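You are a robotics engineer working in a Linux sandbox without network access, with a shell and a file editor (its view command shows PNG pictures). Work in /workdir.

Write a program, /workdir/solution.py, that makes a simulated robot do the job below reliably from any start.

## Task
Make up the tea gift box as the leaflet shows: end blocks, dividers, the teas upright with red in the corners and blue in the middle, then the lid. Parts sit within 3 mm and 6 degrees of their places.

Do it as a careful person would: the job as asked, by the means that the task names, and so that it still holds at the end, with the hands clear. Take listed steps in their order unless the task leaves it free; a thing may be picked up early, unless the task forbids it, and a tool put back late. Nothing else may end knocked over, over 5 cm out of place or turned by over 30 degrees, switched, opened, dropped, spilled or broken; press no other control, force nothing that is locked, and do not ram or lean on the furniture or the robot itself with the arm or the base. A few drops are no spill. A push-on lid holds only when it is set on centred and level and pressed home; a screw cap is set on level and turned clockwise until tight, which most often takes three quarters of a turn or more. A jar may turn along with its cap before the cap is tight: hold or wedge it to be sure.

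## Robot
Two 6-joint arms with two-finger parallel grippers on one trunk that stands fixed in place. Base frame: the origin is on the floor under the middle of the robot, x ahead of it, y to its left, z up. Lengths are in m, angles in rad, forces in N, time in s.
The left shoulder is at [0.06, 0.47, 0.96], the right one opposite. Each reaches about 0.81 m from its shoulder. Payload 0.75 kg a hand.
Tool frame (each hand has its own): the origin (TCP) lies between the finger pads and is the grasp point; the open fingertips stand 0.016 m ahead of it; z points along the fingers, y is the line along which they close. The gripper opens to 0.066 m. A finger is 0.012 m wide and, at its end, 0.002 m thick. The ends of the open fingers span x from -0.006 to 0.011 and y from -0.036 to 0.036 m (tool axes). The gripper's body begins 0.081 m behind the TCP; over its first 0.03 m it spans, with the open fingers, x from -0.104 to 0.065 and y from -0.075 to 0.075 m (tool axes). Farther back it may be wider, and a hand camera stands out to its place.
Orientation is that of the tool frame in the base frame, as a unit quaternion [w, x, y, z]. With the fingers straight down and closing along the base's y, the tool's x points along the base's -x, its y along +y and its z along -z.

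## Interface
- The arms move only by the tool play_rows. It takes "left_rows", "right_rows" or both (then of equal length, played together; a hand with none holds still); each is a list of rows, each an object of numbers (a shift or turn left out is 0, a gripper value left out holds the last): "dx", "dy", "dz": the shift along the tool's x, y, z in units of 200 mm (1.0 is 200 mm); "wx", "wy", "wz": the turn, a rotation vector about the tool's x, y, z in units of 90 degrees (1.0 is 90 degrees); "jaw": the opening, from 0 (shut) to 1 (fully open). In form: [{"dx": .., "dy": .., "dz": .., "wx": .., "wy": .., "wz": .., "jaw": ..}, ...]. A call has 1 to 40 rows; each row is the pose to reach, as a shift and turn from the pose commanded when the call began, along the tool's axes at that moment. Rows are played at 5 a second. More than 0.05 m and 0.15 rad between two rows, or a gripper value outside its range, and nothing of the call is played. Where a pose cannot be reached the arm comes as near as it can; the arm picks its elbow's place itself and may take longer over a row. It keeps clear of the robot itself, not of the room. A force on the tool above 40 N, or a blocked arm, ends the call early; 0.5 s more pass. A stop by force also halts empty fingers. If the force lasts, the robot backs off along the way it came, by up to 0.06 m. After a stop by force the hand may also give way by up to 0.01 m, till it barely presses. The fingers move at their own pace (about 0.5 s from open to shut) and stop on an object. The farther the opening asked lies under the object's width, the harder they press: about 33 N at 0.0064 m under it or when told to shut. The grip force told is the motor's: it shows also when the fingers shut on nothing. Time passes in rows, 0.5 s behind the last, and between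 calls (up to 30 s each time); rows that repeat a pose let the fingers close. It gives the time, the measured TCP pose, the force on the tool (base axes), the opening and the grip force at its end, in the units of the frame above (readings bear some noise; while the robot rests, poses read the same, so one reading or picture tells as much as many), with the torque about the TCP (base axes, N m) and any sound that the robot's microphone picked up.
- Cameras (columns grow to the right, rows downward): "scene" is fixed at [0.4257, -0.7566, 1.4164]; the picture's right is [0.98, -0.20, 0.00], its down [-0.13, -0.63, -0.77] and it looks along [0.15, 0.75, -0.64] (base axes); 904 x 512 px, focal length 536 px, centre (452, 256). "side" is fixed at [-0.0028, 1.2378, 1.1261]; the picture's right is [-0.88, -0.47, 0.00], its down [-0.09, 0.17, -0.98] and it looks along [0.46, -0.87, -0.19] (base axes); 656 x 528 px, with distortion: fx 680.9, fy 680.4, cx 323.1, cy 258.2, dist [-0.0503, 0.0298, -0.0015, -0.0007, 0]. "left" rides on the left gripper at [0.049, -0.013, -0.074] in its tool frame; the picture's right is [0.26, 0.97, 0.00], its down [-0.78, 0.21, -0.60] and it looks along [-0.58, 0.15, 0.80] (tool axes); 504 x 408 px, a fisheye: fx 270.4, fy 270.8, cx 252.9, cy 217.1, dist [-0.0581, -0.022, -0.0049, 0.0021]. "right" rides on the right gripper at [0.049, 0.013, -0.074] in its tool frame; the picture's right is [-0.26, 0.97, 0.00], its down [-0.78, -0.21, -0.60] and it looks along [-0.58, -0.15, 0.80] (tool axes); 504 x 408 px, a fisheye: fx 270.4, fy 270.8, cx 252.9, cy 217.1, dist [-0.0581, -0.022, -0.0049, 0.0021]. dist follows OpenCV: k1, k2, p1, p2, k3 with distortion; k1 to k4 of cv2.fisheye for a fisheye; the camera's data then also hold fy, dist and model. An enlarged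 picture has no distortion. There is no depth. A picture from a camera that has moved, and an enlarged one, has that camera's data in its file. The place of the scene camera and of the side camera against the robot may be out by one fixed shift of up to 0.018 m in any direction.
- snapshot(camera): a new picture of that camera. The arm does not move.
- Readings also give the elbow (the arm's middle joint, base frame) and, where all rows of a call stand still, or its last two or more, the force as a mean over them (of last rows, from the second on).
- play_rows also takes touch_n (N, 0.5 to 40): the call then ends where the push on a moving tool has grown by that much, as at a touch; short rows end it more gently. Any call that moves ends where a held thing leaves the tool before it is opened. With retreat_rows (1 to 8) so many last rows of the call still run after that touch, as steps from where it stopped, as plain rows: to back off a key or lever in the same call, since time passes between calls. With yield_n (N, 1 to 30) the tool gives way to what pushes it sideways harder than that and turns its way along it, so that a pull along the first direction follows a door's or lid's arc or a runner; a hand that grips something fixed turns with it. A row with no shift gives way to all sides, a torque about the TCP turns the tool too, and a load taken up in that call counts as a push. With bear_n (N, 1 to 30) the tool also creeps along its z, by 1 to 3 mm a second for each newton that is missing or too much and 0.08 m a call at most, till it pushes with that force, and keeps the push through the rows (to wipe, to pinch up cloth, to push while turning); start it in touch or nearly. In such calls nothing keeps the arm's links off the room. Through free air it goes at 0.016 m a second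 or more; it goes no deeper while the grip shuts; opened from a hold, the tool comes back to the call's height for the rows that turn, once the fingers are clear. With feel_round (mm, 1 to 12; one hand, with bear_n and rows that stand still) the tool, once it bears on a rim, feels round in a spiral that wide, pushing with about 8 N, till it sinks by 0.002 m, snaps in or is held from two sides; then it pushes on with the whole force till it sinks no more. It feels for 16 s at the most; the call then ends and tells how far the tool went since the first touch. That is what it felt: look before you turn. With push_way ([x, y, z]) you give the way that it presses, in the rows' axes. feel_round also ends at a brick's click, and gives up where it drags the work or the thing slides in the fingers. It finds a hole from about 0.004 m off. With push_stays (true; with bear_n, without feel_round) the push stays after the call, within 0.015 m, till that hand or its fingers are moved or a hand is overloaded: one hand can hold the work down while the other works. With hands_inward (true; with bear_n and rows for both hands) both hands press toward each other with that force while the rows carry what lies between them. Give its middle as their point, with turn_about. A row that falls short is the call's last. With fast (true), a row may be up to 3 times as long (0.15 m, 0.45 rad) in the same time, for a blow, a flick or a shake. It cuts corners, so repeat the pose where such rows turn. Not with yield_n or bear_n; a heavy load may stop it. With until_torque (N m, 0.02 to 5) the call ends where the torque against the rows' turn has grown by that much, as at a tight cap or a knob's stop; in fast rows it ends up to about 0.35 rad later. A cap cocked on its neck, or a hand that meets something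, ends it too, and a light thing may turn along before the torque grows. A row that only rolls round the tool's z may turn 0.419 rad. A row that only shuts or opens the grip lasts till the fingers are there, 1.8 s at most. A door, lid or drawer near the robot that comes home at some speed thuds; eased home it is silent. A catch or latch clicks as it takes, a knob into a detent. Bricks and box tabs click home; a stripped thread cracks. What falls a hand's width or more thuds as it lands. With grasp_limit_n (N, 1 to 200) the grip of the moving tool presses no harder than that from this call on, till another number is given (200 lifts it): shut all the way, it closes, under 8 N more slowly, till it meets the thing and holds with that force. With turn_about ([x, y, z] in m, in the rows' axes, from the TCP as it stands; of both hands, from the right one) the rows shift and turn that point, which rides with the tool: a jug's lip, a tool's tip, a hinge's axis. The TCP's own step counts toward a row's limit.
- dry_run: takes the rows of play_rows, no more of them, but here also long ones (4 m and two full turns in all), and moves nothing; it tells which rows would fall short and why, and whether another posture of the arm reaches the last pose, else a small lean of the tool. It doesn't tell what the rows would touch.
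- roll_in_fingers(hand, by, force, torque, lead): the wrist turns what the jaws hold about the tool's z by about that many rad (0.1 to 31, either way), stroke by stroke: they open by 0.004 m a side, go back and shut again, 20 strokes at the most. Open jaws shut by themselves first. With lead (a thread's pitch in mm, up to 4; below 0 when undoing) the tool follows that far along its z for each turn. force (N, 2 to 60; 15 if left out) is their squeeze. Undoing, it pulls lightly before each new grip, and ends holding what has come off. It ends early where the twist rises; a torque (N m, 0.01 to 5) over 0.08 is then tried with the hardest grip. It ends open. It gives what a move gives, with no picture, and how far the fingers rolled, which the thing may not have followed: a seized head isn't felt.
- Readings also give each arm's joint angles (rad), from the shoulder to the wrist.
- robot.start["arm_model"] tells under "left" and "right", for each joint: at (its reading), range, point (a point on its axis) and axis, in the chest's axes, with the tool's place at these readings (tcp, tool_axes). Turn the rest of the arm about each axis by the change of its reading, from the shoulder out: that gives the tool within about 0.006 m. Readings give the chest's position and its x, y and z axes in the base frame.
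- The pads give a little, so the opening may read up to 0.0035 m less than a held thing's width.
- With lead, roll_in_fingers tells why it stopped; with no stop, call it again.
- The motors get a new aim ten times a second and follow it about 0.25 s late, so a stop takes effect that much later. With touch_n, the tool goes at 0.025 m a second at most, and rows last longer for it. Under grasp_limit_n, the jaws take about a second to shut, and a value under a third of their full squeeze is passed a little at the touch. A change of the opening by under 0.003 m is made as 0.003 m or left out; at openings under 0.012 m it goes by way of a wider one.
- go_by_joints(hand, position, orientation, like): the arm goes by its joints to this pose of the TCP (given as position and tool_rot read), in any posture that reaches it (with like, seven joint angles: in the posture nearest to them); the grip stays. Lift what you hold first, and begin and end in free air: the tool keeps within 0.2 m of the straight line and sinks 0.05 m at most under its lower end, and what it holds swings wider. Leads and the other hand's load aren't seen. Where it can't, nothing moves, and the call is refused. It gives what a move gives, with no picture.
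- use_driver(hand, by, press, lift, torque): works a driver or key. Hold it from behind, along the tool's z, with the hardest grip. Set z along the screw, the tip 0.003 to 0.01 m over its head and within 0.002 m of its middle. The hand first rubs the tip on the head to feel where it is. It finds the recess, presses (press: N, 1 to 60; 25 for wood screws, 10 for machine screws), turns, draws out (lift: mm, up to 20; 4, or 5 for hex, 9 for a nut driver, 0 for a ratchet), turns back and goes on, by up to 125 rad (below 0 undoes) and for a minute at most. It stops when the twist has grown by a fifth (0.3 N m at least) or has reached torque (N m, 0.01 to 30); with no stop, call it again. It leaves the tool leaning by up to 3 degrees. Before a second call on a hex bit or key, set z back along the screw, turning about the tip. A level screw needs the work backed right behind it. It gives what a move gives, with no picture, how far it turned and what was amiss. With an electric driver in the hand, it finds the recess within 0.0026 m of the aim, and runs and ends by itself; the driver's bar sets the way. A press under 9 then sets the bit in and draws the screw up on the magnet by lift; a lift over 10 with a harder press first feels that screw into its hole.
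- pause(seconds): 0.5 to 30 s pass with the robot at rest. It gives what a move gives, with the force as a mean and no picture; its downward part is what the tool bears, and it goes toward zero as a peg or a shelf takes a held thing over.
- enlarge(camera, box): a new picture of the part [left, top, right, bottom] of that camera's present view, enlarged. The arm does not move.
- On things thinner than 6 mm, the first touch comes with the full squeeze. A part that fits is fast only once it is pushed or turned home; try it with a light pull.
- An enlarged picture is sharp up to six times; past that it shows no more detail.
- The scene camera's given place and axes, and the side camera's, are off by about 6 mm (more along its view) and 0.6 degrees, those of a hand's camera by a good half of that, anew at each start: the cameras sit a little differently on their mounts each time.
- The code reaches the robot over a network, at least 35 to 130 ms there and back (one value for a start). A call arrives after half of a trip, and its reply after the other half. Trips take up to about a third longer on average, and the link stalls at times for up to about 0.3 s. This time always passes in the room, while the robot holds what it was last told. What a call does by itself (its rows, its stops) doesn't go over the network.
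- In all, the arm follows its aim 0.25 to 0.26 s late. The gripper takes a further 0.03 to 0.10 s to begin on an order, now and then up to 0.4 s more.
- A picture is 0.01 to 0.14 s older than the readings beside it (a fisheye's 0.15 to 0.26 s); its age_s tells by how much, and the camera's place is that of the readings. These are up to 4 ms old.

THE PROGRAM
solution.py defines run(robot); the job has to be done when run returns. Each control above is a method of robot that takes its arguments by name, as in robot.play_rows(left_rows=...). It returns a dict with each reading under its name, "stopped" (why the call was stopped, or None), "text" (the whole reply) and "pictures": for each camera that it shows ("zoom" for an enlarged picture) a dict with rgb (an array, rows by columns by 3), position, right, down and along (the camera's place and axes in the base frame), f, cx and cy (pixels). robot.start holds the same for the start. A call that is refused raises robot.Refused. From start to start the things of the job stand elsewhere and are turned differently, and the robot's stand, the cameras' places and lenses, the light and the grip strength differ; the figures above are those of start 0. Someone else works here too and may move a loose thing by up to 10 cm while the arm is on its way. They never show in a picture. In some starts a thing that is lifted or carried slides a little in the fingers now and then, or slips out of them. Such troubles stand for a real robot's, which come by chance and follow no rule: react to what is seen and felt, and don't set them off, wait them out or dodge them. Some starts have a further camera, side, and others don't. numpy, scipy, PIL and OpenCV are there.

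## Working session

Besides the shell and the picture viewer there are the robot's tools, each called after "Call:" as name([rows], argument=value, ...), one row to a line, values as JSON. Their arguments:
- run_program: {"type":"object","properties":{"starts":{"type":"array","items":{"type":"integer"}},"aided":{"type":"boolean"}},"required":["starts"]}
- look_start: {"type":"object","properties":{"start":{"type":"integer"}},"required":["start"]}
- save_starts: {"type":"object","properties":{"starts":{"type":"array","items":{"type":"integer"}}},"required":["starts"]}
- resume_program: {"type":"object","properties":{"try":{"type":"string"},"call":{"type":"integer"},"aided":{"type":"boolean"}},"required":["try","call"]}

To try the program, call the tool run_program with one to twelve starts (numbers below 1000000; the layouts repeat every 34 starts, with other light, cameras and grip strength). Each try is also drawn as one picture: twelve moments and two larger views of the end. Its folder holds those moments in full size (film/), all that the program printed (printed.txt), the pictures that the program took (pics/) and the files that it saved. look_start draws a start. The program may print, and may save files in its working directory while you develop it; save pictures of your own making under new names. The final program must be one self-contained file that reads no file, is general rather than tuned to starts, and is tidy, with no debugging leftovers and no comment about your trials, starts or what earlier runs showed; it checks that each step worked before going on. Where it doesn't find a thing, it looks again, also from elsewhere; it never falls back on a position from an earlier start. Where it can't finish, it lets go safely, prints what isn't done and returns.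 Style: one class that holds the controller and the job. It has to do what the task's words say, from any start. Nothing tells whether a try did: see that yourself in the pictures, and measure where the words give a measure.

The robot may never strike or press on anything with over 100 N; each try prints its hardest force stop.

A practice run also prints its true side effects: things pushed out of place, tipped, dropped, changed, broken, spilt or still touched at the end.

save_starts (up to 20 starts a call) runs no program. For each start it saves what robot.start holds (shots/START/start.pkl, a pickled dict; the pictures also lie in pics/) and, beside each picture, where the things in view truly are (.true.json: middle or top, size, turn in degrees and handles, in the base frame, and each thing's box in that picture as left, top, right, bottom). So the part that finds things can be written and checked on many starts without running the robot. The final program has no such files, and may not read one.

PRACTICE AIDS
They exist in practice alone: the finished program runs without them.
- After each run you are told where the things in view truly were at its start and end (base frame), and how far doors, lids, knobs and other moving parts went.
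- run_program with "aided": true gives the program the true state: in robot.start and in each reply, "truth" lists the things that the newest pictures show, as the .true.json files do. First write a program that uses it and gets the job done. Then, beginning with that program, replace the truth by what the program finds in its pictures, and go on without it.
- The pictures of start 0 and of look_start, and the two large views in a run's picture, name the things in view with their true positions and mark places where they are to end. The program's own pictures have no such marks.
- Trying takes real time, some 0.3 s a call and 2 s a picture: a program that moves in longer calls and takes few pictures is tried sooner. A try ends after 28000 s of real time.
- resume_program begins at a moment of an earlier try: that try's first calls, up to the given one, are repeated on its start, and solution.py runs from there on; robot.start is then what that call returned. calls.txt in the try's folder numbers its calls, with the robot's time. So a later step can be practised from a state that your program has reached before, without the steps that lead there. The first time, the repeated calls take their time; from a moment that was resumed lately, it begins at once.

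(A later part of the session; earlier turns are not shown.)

```bash
cd /workdir; cat src/10_geom.py src/15_arm.py src/20_shapes.py
```

```text
import itertools
import math
from types import SimpleNamespace as Bag

import cv2
import numpy as np
from scipy.linalg import block_diag
from scipy.spatial import ConvexHull
from scipy.spatial.transform import Rotation

MM = 1e-3
DEG = math.pi / 180


# ---------------------------------------------------------------- poses (4 x 4 matrices)

def pose(rotation=None, position=(0, 0, 0)):
    T = np.eye(4)
    if rotation is not None:
        T[:3, :3] = rotation
    T[:3, 3] = position
    return T


def shift(x=0.0, y=0.0, z=0.0):
    return pose(None, (x, y, z))


def inv(T):
    return pose(T[:3, :3].T, -T[:3, :3].T @ T[:3, 3])


def apply(T, points):
    return np.asarray(points) @ T[:3, :3].T + T[:3, 3]


def rot(vector):
    return cv2.Rodrigues(np.asarray(vector, float))[0]


def rot_y(angle):
    c, s = math.cos(angle), math.sin(angle)
    return np.array([[c, 0, s], [0, 1, 0], [-s, 0, c]])


def rot_z(angle):
    c, s = math.cos(angle), math.sin(angle)
    return np.array([[c, -s, 0], [s, c, 0], [0, 0, 1]])


def rotvec(rotation):
    return Rotation.from_matrix(rotation).as_rotvec()


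def twist(v):
    """The pose that shifts by v[:3] and turns by the rotation vector v[3:]."""
    return pose(rot(v[3:]), v[:3])


def untwist(T):
    return np.r_[T[:3, 3], rotvec(T[:3, :3])]


def adjoint(T):
    """Takes a small twist in T's own frame to the frame in which T is given."""
    A = np.zeros((6, 6))
    A[:3, :3] = A[3:, 3:] = T[:3, :3]
    A[:3, 3:] = np.cross(T[:3, 3], T[:3, :3].T).T
    return A


def flat(x, y, yaw, z=0.0):
    return pose(rot_z(yaw), (x, y, z))


def yaw_of(T):
    return math.atan2(T[1, 0] - T[0, 1], T[0, 0] + T[1, 1])


def wrap(angle, period=2 * math.pi):
    return (angle + period / 2) % period - period / 2


def lean_of(T):
    return math.acos(min(1.0, T[2, 2]))


def between(A, B, t):
    turn = rot(t * rotvec(A[:3, :3].T @ B[:3, :3]))
    return pose(A[:3, :3] @ turn, A[:3, 3] + t * (B[:3, 3] - A[:3, 3]))


def gap(A, B):
    """Distance and angle between two poses."""
    return np.linalg.norm(A[:3, 3] - B[:3, 3]), np.linalg.norm(rotvec(A[:3, :3].T @ B[:3, :3]))


# ---------------------------------------------------------------- an arm, seen from its shoulder
# Joints: waist, shoulder, elbow, forearm roll, wrist pitch, wrist roll.

UPPER_ARM, BEND, FOREARM, WRIST = math.hypot(0.3, 0.06), math.atan2(0.06, 0.3), 0.3, 0.1997
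JOINT_LOW = np.array([-2.0, -1.2, 0.55, -1.5, 0.2, -2.95])
JOINT_HIGH = np.array([2.0, 1.15, 2.7, 1.5, 2.1, 2.95])
JOINT_SLACK = np.array([0.1, 0.1, 0.2, 0.2, 0.1, 0.12])     # what plans leave for corrections
PINCH = shift(4 * MM, 0, 16 * MM)           # the middle between the fingertips, in the tool's frame
JAW_SPAN = 66 * MM
LEANS = np.array([pose(rot(rot_z(way * math.pi / 4)[0] * size * DEG))
                  for size in (0, 1, 2, 3, 4.5, 6, 8, 11) for way in range(8)])


def arm_pose(q):
    """The tool's pose at these joint angles, and its twist for a turn of each joint."""
    waist = rot_z(q[0])
    fore = waist @ rot_y(q[1] + q[2])
    rolled = fore @ rot_z(q[3])
    R = rolled @ rot_y(q[4]) @ rot_z(q[5])
    elbow = waist @ rot_y(q[1] + BEND)[:, 2] * UPPER_ARM
    wrist = elbow + fore[:, 2] * FOREARM
    tool = wrist + R[:, 2] * WRIST
    axes = np.array([waist[:, 2], waist[:, 1], waist[:, 1], fore[:, 2], rolled[:, 1], R[:, 2]])
    levers = tool - np.array([np.zeros(3), np.zeros(3), elbow, wrist, wrist, wrist])
    return pose(R, tool), np.hstack([np.cross(axes, levers) @ R, axes @ R]).T


def arm_joints(T):
    """The joint angles for one tool pose or an array of them; beyond reach the arm is straight."""
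    x, y, z = np.moveaxis(T[..., :3, 3] - T[..., :3, 2] * WRIST, -1, 0)
    waist, out = np.arctan2(y, x), np.hypot(x, y)
    cosine = np.clip((out ** 2 + z ** 2 - UPPER_ARM ** 2 - FOREARM ** 2) / (2 * UPPER_ARM * FOREARM), -1, 1)
    elbow = np.arccos(cosine)
    upper = np.arctan2(out, z) - np.arctan2(FOREARM * np.sin(elbow), UPPER_ARM + FOREARM * cosine)
    ca, sa, cf, sf = (f(a)[..., None] for a in (waist, upper + elbow) for f in (np.cos, np.sin))
    radial = ca * T[..., 0, :3] + sa * T[..., 1, :3]
    across = ca * T[..., 1, :3] - sa * T[..., 0, :3]
    under, ahead = cf * radial - sf * T[..., 2, :3], sf * radial + cf * T[..., 2, :3]
    return np.stack([waist, upper - BEND, elbow + BEND, np.arctan2(across[..., 2], under[..., 2]),
                     np.arccos(np.clip(ahead[..., 2], -1, 1)), np.arctan2(ahead[..., 1], -ahead[..., 0])], -1)


def within_limits(q):
    return np.clip(q, JOINT_LOW - JOINT_SLACK, JOINT_HIGH + JOINT_SLACK)


def beyond(q):
    """Whether the arm cannot take these joint angles."""
    return (q != within_limits(q)).any(-1)


def usual_lag(q):
    """How far the joints come to rest from their aims, when they were rising and when falling."""
    reach = UPPER_ARM * math.sin(q[1] + BEND) + FOREARM * math.sin(q[1] + q[2])
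    return np.array([[-3, 5, 1, -3.5, -5, -2.5], [3, 70 * reach, 17, 3.5, 5, 2.5]]) * 1e-3


def pointing(yaw, tilt=0.0, lean=0.0):
    """A tool that points down, tilted toward yaw about the line of its jaws and leaning along it."""
    return pose(rot_z(yaw) @ rot((lean, 0, 0)) @ rot_y(math.pi - tilt))


# ---------------------------------------------------------------- shapes of the parts
# A shape is a set of convex solids, for occlusion, and of the edges that a camera sees.
# Its origin is in the middle of its foot. Measures are in millimetres until shape() is done.

NONE, GREEN, RED, YELLOW, BLUE, DARK, WHITE, WOOD, HAND = range(9)


def extrude(outline, axis, low, high):
    """Corners and edges of a flat outline drawn out along an axis."""
    a, b = (np.insert(np.array(outline, float), axis, level, axis=1) for level in (low, high))
    edges = np.concatenate([np.stack([a, np.roll(a, 1, 0)], 1), np.stack([b, np.roll(b, 1, 0)], 1),
                            np.stack([a, b], 1)])
    return np.vstack([a, b]), edges


def rectangle(x, y):
    return [(-x, -y), (x, -y), (x, y), (-x, y)]


def circle(radius, count=24):
    angles = np.arange(count) * 2 * math.pi / count
    return radius * np.c_[np.cos(angles), np.sin(angles)]


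def cuboid(xs, ys, zs):
    return np.array([(x, y, z) for x in xs for y in ys for z in zs], float)


def shape(solids, edges=(), drums=(), top=None, repeats=2):
    """solids: (corners, colour); edges: arrays of end points; drums: (radius, low, high).

    top is the height at which it is known by its outline; it looks the same `repeats` times a turn.
    """
    planes = []
    for corners, _ in solids:
        faces = ConvexHull(corners * MM).equations
        planes.append(faces[np.unique(np.round(faces, 6) + 0.0, axis=0, return_index=True)[1]])
    corners = np.vstack([c for c, _ in solids]) * MM
    low, high = corners.min(0), corners.max(0)
    return Bag(planes=np.vstack(planes), starts=np.cumsum([0] + [len(p) for p in planes[:-1]]),
               colours=np.array([c for _, c in solids]), low=low, high=high, repeats=repeats,
               middle=(low + high) / 2, radius=np.linalg.norm(high - low) / 2,
               edges=np.concatenate(edges) * MM if len(edges) else np.zeros((0, 2, 3)),
               drums=np.array(drums).reshape(-1, 3) * MM, top=high[2] if top is None else top * MM,
               solids=solids, upright=None)


def box_shape(x=88.5, y=72.5, height=40.0, wall=2.5, floor=4.0):
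    solids = []
    for s in (-1, 1):
        solids += [(cuboid((-x, x), (s * y, s * (y - wall)), (0, height)), GREEN),
                   (cuboid((s * x, s * (x - wall)), (-y, y), (0, height)), GREEN)]
    solids.append((cuboid((-x + wall, x - wall), (-y + wall, y - wall), (0, floor)), WHITE))
    return shape(solids, [extrude(rectangle(x, y), 2, 0, height)[1],
                          extrude(rectangle(x - wall, y - wall), 2, floor, height)[1]])


def block_shape(x=8.0, y=68.5, height=56.0, at=23.5, groove=1.9, depth=5.7):
    """The grooves are in the face at +x."""
    outline = [(-x, y), (-x, -y), (x, -y)]
    for c in (-at, at):
        outline += [(x, c - groove), (x - depth, c - groove), (x - depth, c + groove), (x, c + groove)]
    solids = [(cuboid((-x, x - depth), (-y, y), (0, height)), DARK)]
    solids += [(cuboid((x - depth, x), ys, (0, height)), DARK)
               for ys in ((-y, -at - groove), (groove - at, at - groove), (at + groove, y))]
    return shape(solids, [extrude(outline + [(x, y)], 2, 0, height)[1]], repeats=1)


def divider_shape(x, slots_up, colour, y=1.6, height=36.0, at=23.5, slot=1.8, bevel=2.0):
    """It runs along x; two slots reach half way in from the top or from the bottom."""
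    def place(points):
        return [(a, b if slots_up else height - b) for a, b in points]

    half, solids = height / 2, []
    outline = [(x - bevel, height), (x, height - bevel), (x, bevel), (x - bevel, 0),
               (bevel - x, 0), (-x, bevel), (-x, height - bevel), (bevel - x, height)]
    solids.append(place([(x, half), (x, bevel), (x - bevel, 0), (bevel - x, 0), (-x, bevel), (-x, half)]))
    for c in (-at, at):
        outline += [(c - slot - bevel, height), (c - slot, height - bevel), (c - slot, half),
                    (c + slot, half), (c + slot, height - bevel), (c + slot + bevel, height)]
    for a, b in ((-x, -at - slot), (slot - at, at - slot), (at + slot, x)):
        solids.append(place([(a, half), (a, height - bevel), (a + bevel, height),
                             (b - bevel, height), (b, height - bevel), (b, half)]))
    solids = [(extrude(s, 1, -y, y)[0], colour) for s in solids]
    if not slots_up:
        solids.append((cuboid((bevel - x, x - bevel), (-y, y), (height, height + 0.05)), WHITE))
    return shape(solids, [extrude(place(outline), 1, -y, y)[1]])


def carton_shape(colour, half=20.5, height=53.0, inset=0.35):
    """Its edges are rounded, so they are seen a little inside its measures."""
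    corners, edges = extrude(rectangle(half - inset, half - inset), 2, inset, height - inset)
    return shape([(corners, colour)], [edges], repeats=4)


def tube_shape(radius=20.5, height=52.5):
    return shape([(extrude(circle(radius), 2, 0, height)[0], YELLOW)], drums=[(radius, 0, height)], repeats=16)


def lying_shape(form, looks=None, repeats=1):
    """A shape that has fallen over, with its top toward x; it may be known by the looks of a plainer one.

    tipped is the upright shape's pose in its frame. A tube's outline is at half its height.
    """
    looks = looks or form
    tipped = pose(rot_y(math.pi / 2) @ rot_z(math.pi / 2), (-form.middle[2], 0, form.high[1] + form.low[2]))
    solids = [(apply(tipped, corners * MM) / MM, colour) for corners, colour in looks.solids]
    lying = shape(solids, top=tipped[2, 3] / MM if len(form.drums) else None, repeats=repeats)
    lying.upright, lying.looks, lying.tipped = form, looks, tipped
    return lying


def slab_shape(x=8.0, y=68.5, height=56.0):
    """A block whose grooves may be on either side."""
    corners, edges = extrude(rectangle(x, y), 2, 0, height)
    return shape([(corners, DARK)], [edges])


def lid_shape(x=92.2, y=76.0, height=36.0, knob=12.0, top=58.0):
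    """The gold border and ring that are printed on it are thin layers."""
    corners, edges = extrude(rectangle(x, y), 2, 0, height)
    borders, radii = [rectangle(84.3, 68.2), rectangle(83.0, 66.9)], (30.5, 28.4)
    layers = [(extrude(outline, 2, height - 1, height + 0.02 * (k + 1))[0], (YELLOW, GREEN)[k % 2])
              for k, outline in enumerate(borders + [circle(radius) for radius in radii])]
    return shape([(corners, GREEN), (extrude(circle(knob, 16), 2, height, top)[0], WOOD)] + layers,
                 [edges] + [extrude(outline, 2, height, height)[1][:4] for outline in borders],
                 [(radius, height, height) for radius in radii], top=height)


def rack_shape(dividers=(), x=85.0, y=62.5, height=18.0):
    """dividers: (shape, offset from the rack's origin) of those that are to count as part of it."""
    corners, edges = extrude(rectangle(x, y), 2, 0, height)
    solids = [(corners, WOOD)] + [(c + at / MM, colour) for form, at in dividers for c, colour in form.solids]
    return shape(solids, [edges] + [(form.edges + at) / MM for form, at in dividers], repeats=1)


def leaflet_shape(y=213.0, height=266.0, back=154.0):
    """Its origin is in the middle of its front foot."""
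    corners, _ = extrude([(0, 0), (back, height), (back + 3, height), (back + 3, 0)], 1, -y, y)
    front = corners[[0, 1, 5, 4]]
    return shape([(corners, WHITE)], [np.stack([front, np.roll(front, 1, 0)], 1)], top=0.0, repeats=1)


def fingers_shape(opening, colour=HAND):
    """Both fingers, in the frame of the pinch. They are wedges that meet at their tips."""
    solids, edges = [], []
    for side in (-1, 1):
        def level(h, xs, outer):
            return [(x, side * (opening / MM / 2 + y), -h) for x in xs for y in (0.098 * h, outer)]

        tip, knee, waist = (level(h, (-5.1 - 0.357 * h, 5.1 + 0.194 * h), 1.25 + 0.452 * h) for h in (0, 46, 54))
        root = waist + level(66, (-28, 26), 31) + level(76, (-28, 27), 31) + level(97, (-20, 20), 31)
        solids += [(np.array(tip + waist), colour), (np.array(root), colour)]
        edges += list(zip(tip, knee)) + [(tip[0], tip[2]), (tip[2], tip[3])]
    return shape(solids, [np.array(edges)])


def hiding_shape(*spans):
    """A rough shape that only serves to tell what the robot hides."""
    return shape([(cuboid(*span), HAND) for span in spans])


GRIPPER = hiding_shape(((-24, 24), (-78, 78), (-78, -115)), ((-108, 72), (-32, 32), (-62, -125)),
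                       ((-38, 38), (-42, 42), (-100, -225)))
LINK = hiding_shape(((-45, 45), (-45, 45), (-30, 330)))
SHAPES = {'box': box_shape(), 'lid': lid_shape(), 'rack': rack_shape(), 'leaflet': leaflet_shape(),
          'block': block_shape(), 'long': divider_shape(74.0, True, WHITE),
          'cross': divider_shape(68.5, False, WOOD), 'red': carton_shape(RED), 'blue': carton_shape(BLUE),
          'yellow': tube_shape()}
RACK_PLACES = [(kind, np.array([0, (k - 1.5) * 32, 10]) * MM) for k, kind in enumerate(['long', 'cross'] * 2)]
FULL_RACK = rack_shape([(SHAPES[kind], at) for kind, at in RACK_PLACES])
```

```bash
cd /workdir; cat src/35_grasps.py src/40_model.py
```

```text
# ---------------------------------------------------------------- the job's places and grasps
# The work frame is the base frame with its origin raised to the bench top.

BENCH_HEIGHT = 0.74                         # a first guess; the pictures measure it
FLOOR, PITCH = 4 * MM, 47 * MM              # the box's floor, and from cell to cell
CLEAR = 80 * MM                             # what is carried passes over everything at this height
STAND_FRONT = 0.24                          # the robot's own stand is higher than the parts
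PICTURE = [110, 30, 400, 300]               # the part of a hand camera's view that is used
TALL_PICTURE = [130, 0, 380, 280]           # the same with a divider in the hand
TEAS, DIVIDERS = ('yellow', 'blue', 'red'), ('long', 'cross')
ON_END = lying_shape(SHAPES['block'], slab_shape(), 2)      # a flat block is righted by way of its end
LYING = {'block': lying_shape(ON_END, repeats=2), **{kind: lying_shape(SHAPES[kind]) for kind in TEAS}}
# Spots that stand out from what is a step to either side, and do not when the thing is turned round, in mm.
MARKS = {'block': (cuboid((4.2, 5.8), (-23.5, 23.5), (56,)), (0, 6.5, 0)),
         'rack': (cuboid((-23.5, 23.5), (-48, 16), (46,)), (6.5, 0, 0)),
         'yellow': (cuboid((11.4, 12.2, 13.0), (-3, 3), (41,)), (5, 0, 0)),
         **dict.fromkeys(('red', 'blue'), (cuboid((3, 6), range(-8, 9, 2), (41,)), (0, 4, 0)))}
COUNTS = {'box': 1, 'lid': 1, 'rack': 1, 'leaflet': 1, 'block': 2, 'red': 4, 'yellow': 4, 'blue': 1}
SURVEYS = {'left': np.array([(0.42, 0.10), (0.62, 0.10), (0.63, 0.38), (0.40, 0.36)]),
           'right': np.array([(0.48, 0.03), (0.42, -0.14), (0.64, -0.12), (0.65, -0.42), (0.40, -0.40)])}
PLACES = (
    [('block', flat(-side * 77.3 * MM, 0, math.pi * (side < 0), FLOOR)) for side in (1, -1)]
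    + [('long', flat(0, side * PITCH / 2, 0, FLOOR)) for side in (1, -1)]
    + [('cross', flat(side * PITCH / 2, 0, math.pi / 2, FLOOR)) for side in (1, -1)]
    + [('blue', flat(0, 0, 0, FLOOR))]
    + [('yellow', flat(i * PITCH, j * PITCH, 0, FLOOR)) for i, j in ((1, 0), (-1, 0), (0, 1), (0, -1))]
    + [('red', flat(i * PITCH, j * PITCH, 0, FLOOR)) for i in (1, -1) for j in (1, -1)]
    + [('lid', flat(0, 0, 0, 27 * MM))])
HIDING = slice(6, 11)                       # once these places are filled, the teas hide the dividers
SEATED = (1.2, 1.2, 0.6, 0.6, 0.6, 1.2)     # the doubt of a part's pose in its place
LIMIT = 3 * MM                              # how far a part may be off its place
MARGINS = {'block': 0.2 * MM, **dict.fromkeys(TEAS, 0.8 * MM)}      # nearer to the limit, it is centred again
LEANING = np.array([36 * MM, 0, 8 * MM, 0, -1, 0])      # the twist of a block that tips out over the box's wall
PHASES = (('block',), ('long',), ('cross',), TEAS + ('lid',))
UNREACHABLE = 60.0                          # a cost from which on a way of holding is ruled out
EXTRA_MOVE = 3.5                            # the cost of setting a part down on the way, or of a drag


def hand_points(opening):
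    """Points on the outside of the fingers, the gripper's body and its cameras, in the tool's frame."""
    points = [(4 + x, side * (opening / MM / 2 + 1.25 + 0.452 * h), 16 - h) for side in (-1, 1)
              for h in (0, 5, 10, 16, 24, 36, 50, 66) for x in (-5.1 - 0.357 * h, 0, 5.1 + 0.194 * h)]
    for xs, ys, zs in (((-20, 20), (-75, 75), (-81,)), ((35, 67), (-28, 0, 28), (-68, -95)),
                       ((-104, -70), (-25, 25), (-81, -120)), ((-40, 40), (-40, 40), (-190,))):
        points += list(cuboid(xs, ys, zs))
    return np.array(points) * MM


def carry_points(poses, points):
    """The points at each of an array of poses."""
    return np.swapaxes(poses[..., :3, :3] @ points.T + poses[..., :3, 3:], -1, -2)


def grip(width, opening, force, top, depth, yaws, tilts, weight, leans=(0,), offsets=(0,)):
    """How a part is held, in millimetres, newtons and degrees; weight is how much exactness it needs.

    The tool's poses are in the part's frame. Leaning and off-centre ones only serve to move it about the
    bench; held are the poses once the part has turned square to the fingers, and ends how it is set down.
    """
    def tools(ways):
        return np.array([flat(0, 0, yaw * DEG, (top - depth) * MM) @ shift(offset * MM)
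                         @ pointing(0, tilt * DEG, lean * DEG) @ inv(PINCH) for yaw, tilt, lean, offset in ways])

    ways = np.array(list(itertools.product(yaws, tilts, leans, offsets)), float)
    _, tilt, lean, offset = ways.T
    return Bag(width=width * MM, opening=opening * MM, force=force, weight=weight, tools=tools(ways),
               held=tools(ways * (1, 1, 0, 1)), ends=np.tile(np.eye(4), (len(ways), 1, 1)),
               centred=offset == 0, plain=(lean == 0) & (offset == 0) & (tilt < 45),
               cost=((tilt - 3) / 22) ** 2 + (tilt < 0) * 0.3 + (lean / 7) ** 2 + np.abs(offset) / 25)


def lying_grip(form, ahead, force, depth, yaws, leans, offsets):
    """A fallen part is held ahead of its middle and stood up, or else laid down where that can be done."""
    _, half, top = form.high / MM
    lying = grip(2 * half, JAW_SPAN / MM, force, top, depth, yaws, LYING_TILTS, 1.4, leans, offsets)
    tools, held = shift(ahead * MM) @ lying.tools, shift(ahead * MM) @ lying.held
    room = carry_points(inv(form.tipped) @ held, hand_points(JAW_SPAN))[..., 2].min(1)
    stands = lying.centred & (room > 10 * MM) & ((inv(form.tipped) @ held)[:, 2, 2] < -0.45)
    vars(lying).update(tools=np.r_[tools[stands], lying.tools], held=np.r_[held[stands], lying.held],
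                       plain=np.r_[np.zeros(stands.sum(), bool), stands & lying.plain],
                       ends=np.r_[[inv(form.tipped)] * stands.sum(), lying.ends],
                       cost=np.r_[lying.cost[stands], lying.cost + 3 * EXTRA_MOVE])
    return lying


def grip_of(thing):
    if not thing.form.upright:
        return GRIPS[thing.kind]
    return LYING_GRIPS['tea' if thing.kind in TEAS else 'on end' if thing.form is ON_END else 'flat']


def gate(level, play, search=(0, 0), aside=0.0, pitch=0.0, sway=0.0):
    """A rim or a gap that a part has to pass on its way in, in millimetres and degrees.

    level is the height of the middle of its foot there, play how far off it may be along its own axes, and
    search how far apart further tries are along the box's. It is held aside along its length and pitched,
    with one end or the other leading, and the wrist sways it about to feel for the gap.
    """
    return Bag(level=level * MM, play=np.array(play) * MM, search=np.array(search) * MM, sway=sway * DEG,
               offsets=[pose(rot_y(end * pitch * DEG), (end * aside * MM, 0, 0)) for end in (1, -1)])


TILTS = (-20, -10, 0, 7, 14, 21, 28)
FAR_TILTS = TILTS + (35, 42, 49, 56)
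GRIPS = {'block': grip(16, 36, 26, 56, 12, (90, -90), FAR_TILTS, 1.2, (0, -15, 15, -28, 28, -39, 39), (0, -30, -52)),
         'long': grip(3, 16, 30, 36, 11, (0,), TILTS, 2.0),
         'cross': grip(3, 16, 30, 36, 10, (0,), TILTS, 1.4),
         'red': grip(41, 62, 10, 52.5, 10, (0,), FAR_TILTS, 1.4, (0, -18, 18, -28, 28), (0, -9)),
         'yellow': grip(41, 62, 10, 52.5, 10, (0,), FAR_TILTS, 1.4),
         'lid': grip(22, 50, 30, 58, 12, range(0, 180, 20), TILTS + (35,), 1.5)}
GRIPS['blue'] = GRIPS['red']
TOP_GRIPS = {'block': grip(16, 22, 20, 56, 5, (90, -90), TILTS + (35,), 1.2, (0,), (-19, 19)),
             'yellow': grip(41, 46, 9, 52.5, 4.5, (0, 11), TILTS + (35,), 1.4),
             **dict.fromkeys(('red', 'blue'), grip(41, 46, 9, 52.5, 4.5, (0,), TILTS + (35,), 1.4))}
LYING_TILTS = (-48, -41, -34, -17, 0, 17, 34, 41, 48, 54)
LYING_GRIPS = {'tea': lying_grip(LYING['red'], 10, 10, 23.5, (0, 90, 180, 270), (0, -18, 18), (0, -9)),
               'flat': lying_grip(LYING['block'], 52, 26, 9, (0, 180), (0,), (0, -48)),
               'on end': lying_grip(ON_END, 14, 26, 18, (0, 180), (0,), (0,))}
GATES = {'block': [gate(40, (4, 3, 3), (2, 2))],
         'long': [gate(67.2, (1.2, 1.0, 2), (1.0, 0.5), pitch=-5, sway=2.2),
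                  gate(54.3, (4, 4, 7), (0.8, 0.3), aside=-1.5, pitch=-5, sway=2.2)],
         'cross': [gate(40, (0.9, 0.9, 2), (0.6, 1.1)), gate(22, (2.5, 1.0, 3), (2.4, 0))],
         **dict.fromkeys(TEAS, [gate(60, (1.5, 1.5, 3), (-1.5, 0.5)), gate(40, (0.8, 0.8, 2.5), (1.3, 1.5))])}
PROBE_DEPTH = 5.5 * MM
PROBES = ((0, 0), (1, 1), (1, -1), (-1, 1), (-1, -1), (0, 0))
BLOCK_ENTRY, BLOCK_SLANTS = shift(34 * MM), np.array([flat(36 * MM, 0, turn * DEG) for turn in (24, -24)])
WALL_PINCHES = np.array([shift(x * MM, y * MM, 28 * MM) @ pointing(yaw * DEG + turn, tilt * DEG) @ inv(PINCH)
                         for along in (-47, 0, 47) for side in (1, -1)
                         for x, y, yaw in ((along, side * 71.2, 0), (side * 87.2, along * 0.8, 90))
                         for turn in (0, math.pi) for tilt in (0, 12, 24, 34)])
WALL_COSTS = 8 * (1 + WALL_PINCHES[:, 2, 2])
SIDE_PINCHES = WALL_PINCHES[np.abs(WALL_PINCHES[:, 1, 1]) > 0.9]    # these stay free once the blocks are in
WALL_OPENING = 22 * MM


def symmetries(form):
    return np.array([flat(0, 0, 2 * math.pi * k / form.repeats) for k in range(form.repeats)])


def turned_like(T, wanted, repeats):
    """Of the poses in which a shape looks as at T, the one whose yaw is nearest to the wanted one's."""
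    apart = yaw_of(wanted) - yaw_of(T)
    return T @ flat(0, 0, apart - wrap(apart, 2 * math.pi / repeats))


def corners_of(form):
    return cuboid(*zip(form.low, form.high))


def footprint(form):
    """Points at most 25 mm apart over the rectangle that a shape covers."""
    xs, ys = (np.linspace(low, high, int((high - low) / 0.025) + 2) for low, high in zip(form.low[:2], form.high))
    return cuboid(xs, ys, (0,))


def distance_to(form, T, points):
    """About how far points are from a shape at pose T; below zero they are in it."""
    local = apply(inv(T), points)
    apart = np.maximum(form.low - local, local - form.high).max(-1)
    near = apart < 30 * MM
    heights = local[near] @ form.planes[:, :3].T + form.planes[:, 3]
    apart[near] = np.maximum.reduceat(heights, form.starts, axis=1).min(1) if near.any() else 0
    return apart


def flat_distance(form, poses, points):
    """How far the nearest of some points is from a shape's footprint, at each of an array of poses."""
    local = (points[:, :2] - poses[..., None, :2, 3]) @ poses[..., :2, :2]
    beyond = np.maximum(form.low[:2] - local, local - form.high[:2])
    return (np.linalg.norm(np.maximum(beyond, 0), axis=-1) + np.minimum(beyond.max(-1), 0)).min(-1)


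def lifted(poses, height):
    poses = poses.copy()
    poses[..., 2, 3] += height
    return poses


Setback = RuntimeWarning                    # a step went wrong, and the job goes on from what is seen


class TeaBoxJob:
    """Makes up the tea gift box, and holds the controller that it is done with.

    All that is known of the arms' errors and of the things' places is kept in one Kalman filter. Its
    nodes are poses on a parent (the stand, an arm's link, a hand, the box); the hands' cameras feed it.
    """

    def __init__(self, robot):
        self.robot, self.reply = robot, robot.start
        self.troubles = (Setback, robot.Refused, ValueError)    # the last: a fit or a plan has no solution
        self.rng = np.random.default_rng(0)
        self.cov, self.nodes, self.things = np.zeros((0, 0)), [], []
        self.stand = self.add_node(None, shift(z=-BENCH_HEIGHT), (0, 0, 12, 0.3, 0.3, 0))
        self.arms = [self.make_arm('left', 1), self.make_arm('right', -1)]
        self.eye = Bag(name='scene', mount=np.eye(4), gains=None, hand=self.add_node(
            self.stand, camera_pose(robot.start['pictures']['scene']), (12, 12, 15, 0.6, 0.6, 0.6)))
        for kind, count in COUNTS.items():
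            for _ in range(count):
                self.add_thing(kind, None, np.eye(4), np.zeros(6)).lost = True
        self.box, self.rack, self.leaflet = (self.of_kind(kind)[0] for kind in ('box', 'rack', 'leaflet'))
        self.rack.form = FULL_RACK
        self.bench, self.move, self.setbacks, self.drift = None, None, 0, np.zeros(2)
        self.filled, self.centred, self.ready = [None] * len(PLACES), [], False

    # ------------------------------------------------------------ what is known

    @staticmethod
    def variances(sigmas):
        return np.diag((np.array(sigmas) * np.repeat([MM, DEG], 3)) ** 2)

    def add_node(self, parent, local, sigmas):
        """sigmas: the doubt along and about its own axes, in millimetres and degrees."""
        node = Bag(at=slice(len(self.cov), len(self.cov) + 6), parent=parent, pose=local, rates=np.eye(6))
        self.cov = block_diag(self.cov, self.variances(sigmas))
        self.nodes.append(node)
        return node

    def make_arm(self, name, side):
        arm = Bag(name=name, side=side, shoulder=shift(0.06, 0.47 * side, 0.96), offsets=np.zeros(6),
                  gains=None, opening=JAW_SPAN, command=None, q=None, parked=False, rising=np.zeros(6, bool),
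                  lag=np.zeros((2, 6)))
        arm.base = self.add_node(self.stand, arm.shoulder, (3, 3, 3, 0.4, 0.4, 0.4))
        arm.links = self.add_node(arm.base, np.eye(4), np.zeros(6))
        self.cov[arm.links.at, arm.links.at] = np.diag((np.array([1.5, 0.8, 0.8, 4.5, 2, 3.5]) * DEG) ** 2)
        arm.wrist = self.add_node(arm.links, np.eye(4), (2, 2, 2, 0.4, 0.4, 0.4))
        arm.hand = self.add_node(arm.wrist, np.eye(4), np.zeros(6))
        read = self.read_pose(arm)
        arm.mount = arm.given_mount = inv(read) @ camera_pose(self.robot.start['pictures'][name])
        self.set_joints(arm, read)
        return arm

    def read_pose(self, arm):
        w, x, y, z = self.reply[arm.name + '_tool_rot']
        return pose(Rotation.from_quat([x, y, z, w]).as_matrix(), self.reply[arm.name + '_position'])

    def set_joints(self, arm, read):
        """Takes in a read tool pose. The hand's own small error is forgotten as the arm moves."""
        q = arm_joints(inv(arm.shoulder) @ read)
        kept = 0.0 if arm.q is None else math.exp(-np.abs(q - arm.q).sum() / 0.6)
        arm.q, at = q, arm.hand.at
        arm.links.pose, arm.links.rates = arm_pose(q + arm.offsets)
        arm.hand.pose = twist(kept * untwist(arm.hand.pose))
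        self.cov[at] *= kept
        self.cov[:, at] *= kept
        self.cov[at, at] += (1.005 - kept ** 2) * self.variances((0.7, 0.7, 0.7, 0.22, 0.22, 0.22))

    def where(self, node):
        return np.eye(4) if node is None else self.where(node.parent) @ node.pose

    def rates(self, node):
        """How the node twists, in its own frame, with the filter's state."""
        if node is None:
            return np.zeros((6, len(self.cov)))
        rates = adjoint(inv(node.pose)) @ self.rates(node.parent)
        rates[:, node.at] += node.rates
        return rates

    def relative(self, thing, node):
        """A thing's pose in the frame of a node, and how it twists there with the filter's state."""
        T = inv(self.where(node)) @ self.where(thing)
        return T, self.rates(thing) - adjoint(inv(T)) @ self.rates(node)

    def turn_frame(self, thing, turn):
        """Turns a thing's own frame about its axis."""
        thing.pose, rates = thing.pose @ turn, adjoint(inv(turn))
        self.cov[thing.at] = rates @ self.cov[thing.at]
        self.cov[:, thing.at] = self.cov[:, thing.at] @ rates.T

    def put(self, thing, parent, local, sigmas):
        """Forgets all about where a thing was."""
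        thing.parent, thing.pose = parent, local
        self.cov[thing.at] = self.cov[:, thing.at] = 0
        self.cov[thing.at, thing.at] = self.variances(sigmas)

    def add_thing(self, kind, parent, local, sigmas):
        thing = self.add_node(parent, local, sigmas)
        vars(thing).update(kind=kind, form=SHAPES[kind], lost=False, sides_known=True)
        self.things.append(thing)
        return thing

    def of_kind(self, *kinds):
        return [thing for thing in self.things if thing.kind in kinds]

    def on_bench(self):
        return [thing for thing in self.things if thing.parent is None and not thing.lost]

    def correct(self, change):
        for node in self.nodes:
            if change[node.at].any():
                node.pose = node.pose @ twist(change[node.at])
        for arm in self.arms:
            arm.offsets = arm.offsets + change[arm.links.at]
            arm.links.pose, arm.links.rates = arm_pose(arm.q + arm.offsets)

    def surprise(self, arm, thing, fit):
        """The squared number of standard deviations by which a fit differs from what was expected."""
        T, rates = self.relative(thing, arm.hand)
        off = untwist(inv(fit.pose) @ inv(arm.mount) @ T)
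        return off @ np.linalg.solve(np.eye(6) + fit.information @ rates @ self.cov @ rates.T, fit.information @ off)

    def fuse(self, arm, thing, fit):
        """Takes a fit of a thing in this arm's picture into the filter."""
        change = np.zeros(len(self.cov))
        for _ in range(4):
            T, rates = self.relative(thing, arm.hand)
            off = untwist(inv(fit.pose) @ inv(arm.mount) @ T) - rates @ change
            shared = self.cov @ rates.T
            gain = shared @ np.linalg.inv(np.eye(6) + fit.information @ rates @ shared)
            step = gain @ (fit.pull - fit.information @ off) - change
            self.correct(step)
            change += step
            if np.abs(step).max() < 3 * MM:
                break
        self.cov -= gain @ fit.information @ shared.T
        self.cov = (self.cov + self.cov.T) / 2
```

```bash
cd /workdir; cat src/50_move.py src/55_plan.py
```

```text
    # ------------------------------------------------------------ moving the arms

    def joints_for(self, arm, tools):
        """The joint readings at which the hand truly has these poses."""
        return arm_joints(inv(self.where(arm.base)) @ tools @ inv(arm.wrist.pose @ arm.hand.pose)) - arm.offsets

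    def path_for(self, arm, *tools):
        """The joint readings for poses; one out of reach leans about the fingertips as little as it takes."""
        path = self.joints_for(arm, np.array(tools))
        for k in np.flatnonzero(beyond(path)):
            tip = shift(*(tools[k] @ PINCH)[:3, 3])
            leaning = self.joints_for(arm, tip @ LEANS @ inv(tip) @ tools[k])
            path[k] = leaning[np.argmin(beyond(leaning))]
        return path

    def strain(self, arm, tools, weight=1.0):
        """What it costs the arm to hold the hand at these poses.

        It is least exact when stretched, and a part of the joints' slack is used only as a last resort.
        """
        q = self.joints_for(arm, tools)
        awkward = (np.maximum(1.4 - q[..., 2], 0) / 0.5) ** 2 + (q[..., 3] / 0.9) ** 2 + (q[..., 5] / 2.7) ** 4
        slack = (np.maximum(JOINT_LOW - q, q - JOINT_HIGH) / JOINT_SLACK).max(-1)
        return weight * awkward + np.where(slack > 0.6, UNREACHABLE, (slack > 0) * (15 + 12 * slack))

    def take_reply(self, reply):
        self.reply = reply
        for arm in self.arms:
            self.set_joints(arm, self.read_pose(arm))
            arm.opening = reply[arm.name + '_opening']

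    def send(self, arm, aims, opening, **options):
        """Plays rows that lead through these commanded poses; False if the call was stopped."""
        poses = [arm.command]
        for aim in aims:
            last, (distance, angle) = poses[-1], gap(poses[-1], aim)
            count = int(max(distance / 0.046, angle / 0.14)) + 1
            poses += [between(last, aim, (k + 1) / count) for k in range(count)]
        jaw = {} if opening is None else {'jaw': min(max(opening / JAW_SPAN, 0.0), 1.0)}
        for first in range(1, len(poses), 40):
            steps = [untwist(inv(arm.command) @ T) / np.repeat([0.2, math.pi / 2], 3) for T in poses[first:first + 40]]
            rows = [dict(zip(('dx', 'dy', 'dz', 'wx', 'wy', 'wz'), step.tolist()), **jaw) for step in steps]
            self.take_reply(self.robot.play_rows(**{arm.name + '_rows': rows}, **options))
            arm.command = poses[first + len(rows) - 1]
            if self.reply['stopped']:
                return False
        return True

    def send_joints(self, arm, aim):
        """Commands joint angles outright, which lands more exactly than rows; False if it was stopped."""
        goal = arm_pose(aim)[0]
        T = arm.shoulder @ goal
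        x, y, z, w = Rotation.from_matrix(T[:3, :3]).as_quat().tolist()
        try:
            reply = self.robot.go_by_joints(hand=arm.name, position=T[:3, 3].tolist(), orientation=[w, x, y, z])
        except self.robot.Refused:
            return self.send(arm, [goal], None)
        arm.command = goal
        self.take_reply(reply)
        return not reply['stopped']

    def anchor(self, arm):
        """Where the commanded pose is not known, as after a stop, the arm is told to stay where it is."""
        arm.command = arm_pose(arm.q)[0]
        self.send_joints(arm, np.maximum(arm.q - (usual_lag(arm.q) + arm.lag).mean(0), JOINT_LOW - JOINT_SLACK))

    def play(self, arm, path, learn=0.35, opening=None):
        """Moves through joint readings. Each joint is aimed past by what it lags on its way up or down.

        The lags are learnt from moves through free air.
        """
        if beyond(path).any():
            raise Setback(f'a pose is beyond the {arm.name} arm')
        stuck, aims, arm.parked = arm.q, [], False
        for q in path:
            moves = np.abs(q - stuck) > 2.5e-3
            arm.rising, stuck = np.where(moves, q > stuck, arm.rising), np.where(moves, q, stuck)
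            aims.append(q - np.where(arm.rising, *(usual_lag(q) + arm.lag)))
        if len(aims) == 1 and opening is None:
            arrived = self.send_joints(arm, aims[0])
        else:
            arrived = self.send(arm, [arm_pose(q)[0] for q in aims], opening)
        if not arrived:
            why = self.reply['stopped']
            self.anchor(arm)
            raise Setback(why)
        miss = np.clip(arm.q - path[-1], -0.012, 0.012) * np.where([arm.rising, ~arm.rising], 1, 0.2)
        arm.lag = np.clip(arm.lag + learn * miss, -0.014, 0.014)

    def line(self, arm, goal, step=25 * MM):
        """The joint readings on the straight way to a tool pose."""
        start = self.where(arm.hand)
        distance, angle = gap(start, goal)
        count = int(max(distance / step, angle / 0.12)) + 1
        return self.path_for(arm, *(between(start, goal, (k + 1) / count) for k in range(count)))

    def glide(self, arm, goal, step=25 * MM, learn=0.35):
        self.play(arm, self.line(arm, goal, step), learn)

    def lift(self, arm, height):
        """Lifts the hand as straight as its joints allow."""
        self.play(arm, within_limits(self.line(arm, lifted(self.where(arm.hand), height))))

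    def home_in(self, arm, goal, points, axes, tolerance, aside=(0, 0)):
        """Comes down to a tool pose, again and again, until these points of the tool are within tolerance.

        Joints that always come the same way lag the same, so each try makes up for the last one's miss.
        The tries begin a little higher, and aside by this much.
        """
        end, start = self.path_for(arm, goal, shift(*aside, 9 * MM) @ goal)
        start = within_limits(end + np.copysign(np.maximum(np.abs(start - end), 8e-3), start - end))
        for count in range(5):
            off = (apply(self.where(arm.hand), points) - apply(goal, points)) @ axes
            if (np.abs(off) < tolerance * (1 + 0.12 * count)).all():
                return
            if count or off[:, 2].min() < 6 * MM:
                self.play(arm, start[None])
            self.play(arm, end[None], learn=0.6)

    def outer_points(self, arm):
        """Points around the hand and its load, in the tool's frame."""
        loads = [apply(thing.pose, corners_of(thing.form)) for thing in self.things if thing.parent is arm.hand]
        return np.vstack([hand_points(arm.opening)] + loads)

    def clear_height(self):
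        """The height from which on the hand and its load pass over the parts."""
        return CLEAR * (2 if any(thing.form is ON_END for thing in self.on_bench()) else 1)

    def headroom(self, arm, points, q):
        """By how much these points of the hand pass over the parts, the robot's stand and the leaflet."""
        points = apply(self.where(arm.base) @ arm_pose(q + arm.offsets)[0] @ arm.wrist.pose, points)
        room = points[:, 2] - self.clear_height() - 45 * MM * (points[:, 0] < STAND_FRONT)
        if not self.leaflet.lost:
            room = np.minimum(room, distance_to(self.leaflet.form, self.leaflet.pose, points) - 28 * MM)
        return room.min()

    def rise(self, arm):
        """Lifts the hand straight up until all of it and of its load is over the parts."""
        under = self.clear_height() - apply(self.where(arm.hand), self.outer_points(arm))[:, 2].min()
        if under > 8 * MM:
            self.lift(arm, under)

    def travel(self, arm, goal, opening=None):
        """Goes to a raised tool pose by the joints, lifting the shoulder wherever the way is not clear."""
        self.rise(arm)
        end, points = self.path_for(arm, goal)[0], self.outer_points(arm)
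        least = min(0, *(self.headroom(arm, points, q) for q in (arm.q, end)))
        path = np.linspace(arm.q, end, int(np.abs(end - arm.q).max() / 0.1) + 3)[1:]
        for q in path[:-1]:
            while q[1] > JOINT_LOW[1] and self.headroom(arm, points, q) < least:
                q[1] -= 0.01
        self.play(arm, np.vstack([within_limits(path), end]), 0.2, opening)

    def park(self, arm):
        if not arm.parked:
            self.travel(arm, shift(0.3, 0.62 * arm.side, 0.27) @ pointing(0.5 * arm.side))
            arm.parked = True

    def make_room(self, arm):
        for other in self.arms:
            if other is not arm:
                self.park(other)

    def free_arms(self):
        return [arm for arm in self.arms if self.move is None or arm is not self.move.arm]

    # ------------------------------------------------------------ planning
    # Costs come in arrays that end in the axes arm, symmetry of the part, grasp.

    def clearance(self, points, without):
        """The least distance from the known things of each set of points."""
        least = points[..., 2].min(-1)
        for thing in self.things:
            if not thing.lost and thing not in without:
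                least = np.minimum(least, distance_to(thing.form, self.where(thing), points).min(-1))
        return least

    def crowding(self, tools, opening, without):
        room = self.clearance(carry_points(tools, hand_points(opening)), without)
        return UNREACHABLE * (room < 2.5 * MM) + (np.maximum(10 * MM - room, 0) / (5 * MM)) ** 2

    def drop_height(self, tools, thing):
        """How far over its place a part has to be let go so that the fingers touch nothing else."""
        heights = np.arange(0, 29, 4) * MM
        points = carry_points(tools, hand_points(GRIPS[thing.kind].width + 6 * MM))
        room = np.array([self.clearance(points + (0, 0, height), [thing]) for height in heights])
        return np.where(room > 1.5 * MM, heights.reshape((-1,) + (1,) * (room.ndim - 1)), 1.0).min(0)

    @staticmethod
    def tools_at(form, poses, grasps):
        return (poses[..., None, :, :] @ symmetries(form))[..., None, :, :] @ grasps

    def plain_tools(self, kind, poses):
        return self.tools_at(SHAPES[kind], poses, GRIPS[kind].tools[GRIPS[kind].plain])

    def hold_costs(self, tools, weight=0.6, lift=CLEAR):
        return np.stack([np.maximum(self.strain(arm, tools, weight), self.strain(arm, lifted(tools, lift), weight))
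                         for arm in self.arms], -3)

    def pick_costs(self, thing, plain=True, without=()):
        """After setbacks these are shaken up, so that the same grasp is not tried again and again."""
        grip = grip_of(thing)
        chosen = grip.plain | (not plain)
        tools = self.tools_at(thing.form, self.where(thing), grip.tools[chosen])
        costs = self.hold_costs(tools) + self.crowding(tools, grip.opening, [thing, *without]) + grip.cost[chosen]
        return costs + self.rng.uniform(0, 1.5 * min(max(self.setbacks - 1, 0), 4), costs.shape)

    def put_costs(self, kind, poses):
        """What it costs to put parts in at these poses; a block goes in at a slant."""
        costs = self.hold_costs(self.plain_tools(kind, poses), GRIPS[kind].weight)
        if kind == 'block':
            square, *slanted = (self.hold_costs(self.plain_tools(kind, poses @ T))
                                for T in (BLOCK_ENTRY, *BLOCK_SLANTS))
            costs = np.max([costs, square, np.minimum(*slanted)], 0)
        return costs

    def place_costs(self, thing, index):
        seat = self.where(self.box) @ PLACES[index][1]
        drop = self.drop_height(self.plain_tools(thing.kind, seat), thing) / MM / (10 if thing.kind in TEAS else 0.5)
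        return self.put_costs(thing.kind, seat) + np.where(drop > 2.2, UNREACHABLE, drop ** 2)

    def spare(self, kind):
        return [thing for thing in self.of_kind(kind) if not (thing.lost or thing.form.upright or thing in self.filled)]

    def free_poses(self, form, count, margin):
        """Random poses at which a shape stands on the part of the bench that is known to be there."""
        poses = np.array([flat(*self.rng.uniform(*self.bench), self.rng.uniform(-math.pi, math.pi))
                          for _ in range(count)])
        corners = carry_points(poses, corners_of(form))[..., :2]
        return poses[((corners > self.bench[0] + margin) & (corners < self.bench[1] - margin)).all((1, 2))]

    def sweeps(self, sites):
        """The poses through which the box is dragged to each site."""
        start = self.box.pose
        return np.array([[between(start, site, t) for t in np.linspace(0, 1, 21)] for site in sites])

    def in_the_way(self, sweeps):
        """The other things on the bench, and for each whether it is in the way of each sweep."""
        things = [thing for thing in self.on_bench() if thing is not self.box]
        room = np.array([flat_distance(self.box.form, sweeps, apply(thing.pose, footprint(thing.form)))
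                         for thing in things])
        return things, (room < np.minimum(room[..., :1] - 2 * MM, 13 * MM)).any(-1)

    def drag_costs(self, sweeps):
        """The cost of each sweep for each arm and pinch of the box's wall."""
        poses = np.concatenate([sweeps[:, ::2], lifted(sweeps[:, [0, -1]], 55 * MM)], 1)
        costs = self.hold_costs(poses[:, :, None] @ WALL_PINCHES, 0.4, 0.0).max(-2)
        return costs + self.crowding(self.box.pose @ WALL_PINCHES, WALL_OPENING, [self.box]) + WALL_COSTS

    def brush_costs(self, sweep):
        """Rules out the pinches in which the hand would brush, along a sweep, what stays on the bench."""
        gone = [thing for thing in self.things if thing is self.box or thing.parent is self.box]
        gone += [thing for thing, blocked in zip(*self.in_the_way(sweep[None])) if blocked[0]]
        room = self.clearance(carry_points(sweep[:, None] @ WALL_PINCHES, hand_points(WALL_OPENING)), gone)
        return UNREACHABLE * (room < np.minimum(room[0] - 2 * MM, 10 * MM)).any(0)

    def free_spots(self, thing, sweep=()):
        """Poses on the bench at which a part is clear of the others and of the box's way."""
        spots = self.free_poses(thing.form, 700, 0.0)
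        obstacles = [(other.form, other.pose) for other in self.on_bench() if other is not thing]
        for form, T in obstacles + [(self.box.form, T) for T in sweep]:
            for own in filter(None, (thing.form, thing.form.upright)):
                spots = spots[flat_distance(own, spots, apply(T, footprint(form))) > 24 * MM]
        return spots

    def stages(self, thing, sweep=()):
        """Free spots for a part, and what it costs to bring it there and to pick it up again."""
        spots, grip, picks = self.free_spots(thing, sweep), grip_of(thing), self.pick_costs(thing, False)
        puts = self.hold_costs(self.tools_at(thing.form, spots, grip.ends @ grip.held))
        way = np.linalg.norm(spots[:, :2, 3] - thing.pose[:2, 3], axis=1)[:, None, None]
        return Bag(spots=spots, picks=picks, puts=puts, there=picks.min(-2) + puts.min(-2) + way + EXTRA_MOVE,
                   again=puts.min(-2)[..., grip.plain] + grip.cost[grip.plain])

    def fetch_costs(self, thing):
        """What it costs to get a part into each plain grasp of each arm, by way of a spot if need be."""
        costs = self.pick_costs(thing).min(-2)
        if thing.parent is None:
            stages = self.stages(thing)
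            via = stages.there.min((1, 2), keepdims=True) + stages.again
            costs = np.minimum(costs, via.min(0, initial=UNREACHABLE))
        return np.minimum(costs, costs.min() + 20) if thing.parent is None else costs

    def site_costs(self, sites, places):
        """What it costs to fill these places with the box at each of some sites, and to get it away again."""
        total = self.hold_costs(sites[:, None, None] @ SIDE_PINCHES).min((1, 2, 3))
        for kind in dict.fromkeys(PLACES[index][0] for index in places):
            picks = np.array([self.fetch_costs(thing) for thing in self.spare(kind)])
            poses = sites[:, None] @ np.array([PLACES[index][1] for index in places if PLACES[index][0] == kind])
            puts = self.put_costs(kind, poses).min(-2)
            pairs = (puts[:, :, None] + picks).min((-2, -1))
            if kind in TEAS:
                total = total + (pairs.min(1).sum(1) + pairs.min(2).sum(1)) / 2
            else:
                both = [np.minimum(np.diagonal(order, 0, 1, 2), 3 * EXTRA_MOVE + order.min((1, 2))[:, None]).sum(1)
                        for order in (pairs, pairs[:, ::-1])]
                total = total + np.minimum(*both)
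        return total

    def choose_site(self, places, effort):
        """Where the box is best dragged for these places; None if that is not worth the effort."""
        sites = self.free_poses(self.box.form, 2500, 0.0)
        sweeps = self.sweeps(sites[np.abs(sites[:, 1, 3]) < 0.35])
        things, blocked = self.in_the_way(sweeps)
        costs = [self.stages(thing).there.min(initial=UNREACHABLE) if thing.kind in GRIPS else UNREACHABLE
                 for thing in things] @ blocked
        sweeps, costs = sweeps[costs < UNREACHABLE], costs[costs < UNREACHABLE]
        costs += [effort + sum(np.multiply(gap(sweep[0], sweep[-1]), (4, 0.4))) for sweep in sweeps]
        costs = costs[:, None] + self.drag_costs(sweeps).min(1)
        sweeps, costs = sweeps[costs.min(1) < UNREACHABLE], costs[costs.min(1) < UNREACHABLE]
        here, *there = self.site_costs(np.concatenate([[self.box.pose], sweeps[:, -1]]), places)
        site, least = None, here
        for k in np.argsort(costs.min(1) + there):
            if costs[k].min() + there[k] < least:
                cost = (costs[k] + self.brush_costs(sweeps[k])).min()
                if cost < UNREACHABLE and cost + there[k] < least:
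                    site, least = sweeps[k, -1], cost + there[k]
        return site

    def staging(self, thing, onward=0.0, sweep=()):
        """The best way to set a part down elsewhere, given what each arm and grasp cost from there on."""
        stages, grip, turns = self.stages(thing, sweep), grip_of(thing), symmetries(thing.form)
        later = np.minimum(stages.again + onward, stages.again + 20 + np.min(onward)).min((1, 2), keepdims=True)
        total = stages.there + later
        for best in np.argsort(total, axis=None)[:80]:
            spot, side, grasp = np.unravel_index(best, total.shape)
            target = stages.spots[spot] @ turns[stages.puts[spot, side, :, grasp].argmin()] @ grip.ends[grasp]
            if self.crowding((target @ grip.held[grasp])[None], grip.opening, [thing])[0] < 1:
                return Bag(cost=total[spot, side, grasp], thing=thing, arm=self.arms[side], place=None, target=target,
                           turn=turns[stages.picks[side, :, grasp].argmin()], grasp=grip.tools[grasp],
                           held=grip.held[grasp])
        return Bag(cost=math.inf, thing=thing)

    def transfer(self, thing, index):
        """The best way to bring a part straight to a place in the box."""
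        picks, puts = self.pick_costs(thing), self.place_costs(thing, index)
        total, grip, turns = picks.min(1) + puts.min(1), GRIPS[thing.kind], symmetries(thing.form)
        side, grasp = np.unravel_index(total.argmin(), total.shape)
        return Bag(cost=total.min(), thing=thing, arm=self.arms[side], place=index, onward=puts.min(1),
                   turn=turns[picks[side, :, grasp].argmin()], grasp=grip.tools[grip.plain][grasp],
                   held=grip.held[grip.plain][grasp], target=PLACES[index][1] @ turns[puts[side, :, grasp].argmin()])

    def next_move(self, places):
        """The best next move toward filling one of the first kind of these places.

        A part that lies amiss in the box has to be the next one, as it takes up the room.
        """
        kind = PLACES[places[0]][0]
        things = [thing for thing in self.spare(kind) if thing.parent is self.box] or self.spare(kind)
        moves = [self.transfer(thing, index) for thing in things for index in places if PLACES[index][0] == kind]
        best = min(moves, key=lambda move: move.cost)
        if best.cost > 2 * EXTRA_MOVE and best.thing.parent is None:
            onward = np.min([move.onward for move in moves], 0)
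            best = min(best, self.staging(best.thing, onward), key=lambda move: move.cost)
        return best if best.cost < UNREACHABLE else self.clearing(best.thing)

    def clearing(self, thing):
        """The move that takes away the part which is most in the way of picking this one."""
        others = [other for other in self.on_bench() if other.kind in GRIPS and other is not thing]
        if not self.pick_costs(thing, False, others).min() < UNREACHABLE <= self.pick_costs(thing, False).min():
            raise Setback(f'no way is found to move the {thing.kind}')
        other = min(others, key=lambda other: self.pick_costs(thing, False, [other]).min()
                    + 20 * gap(other.pose, self.where(thing))[0])
        return self.staging(other, sweep=[self.where(thing)])
```

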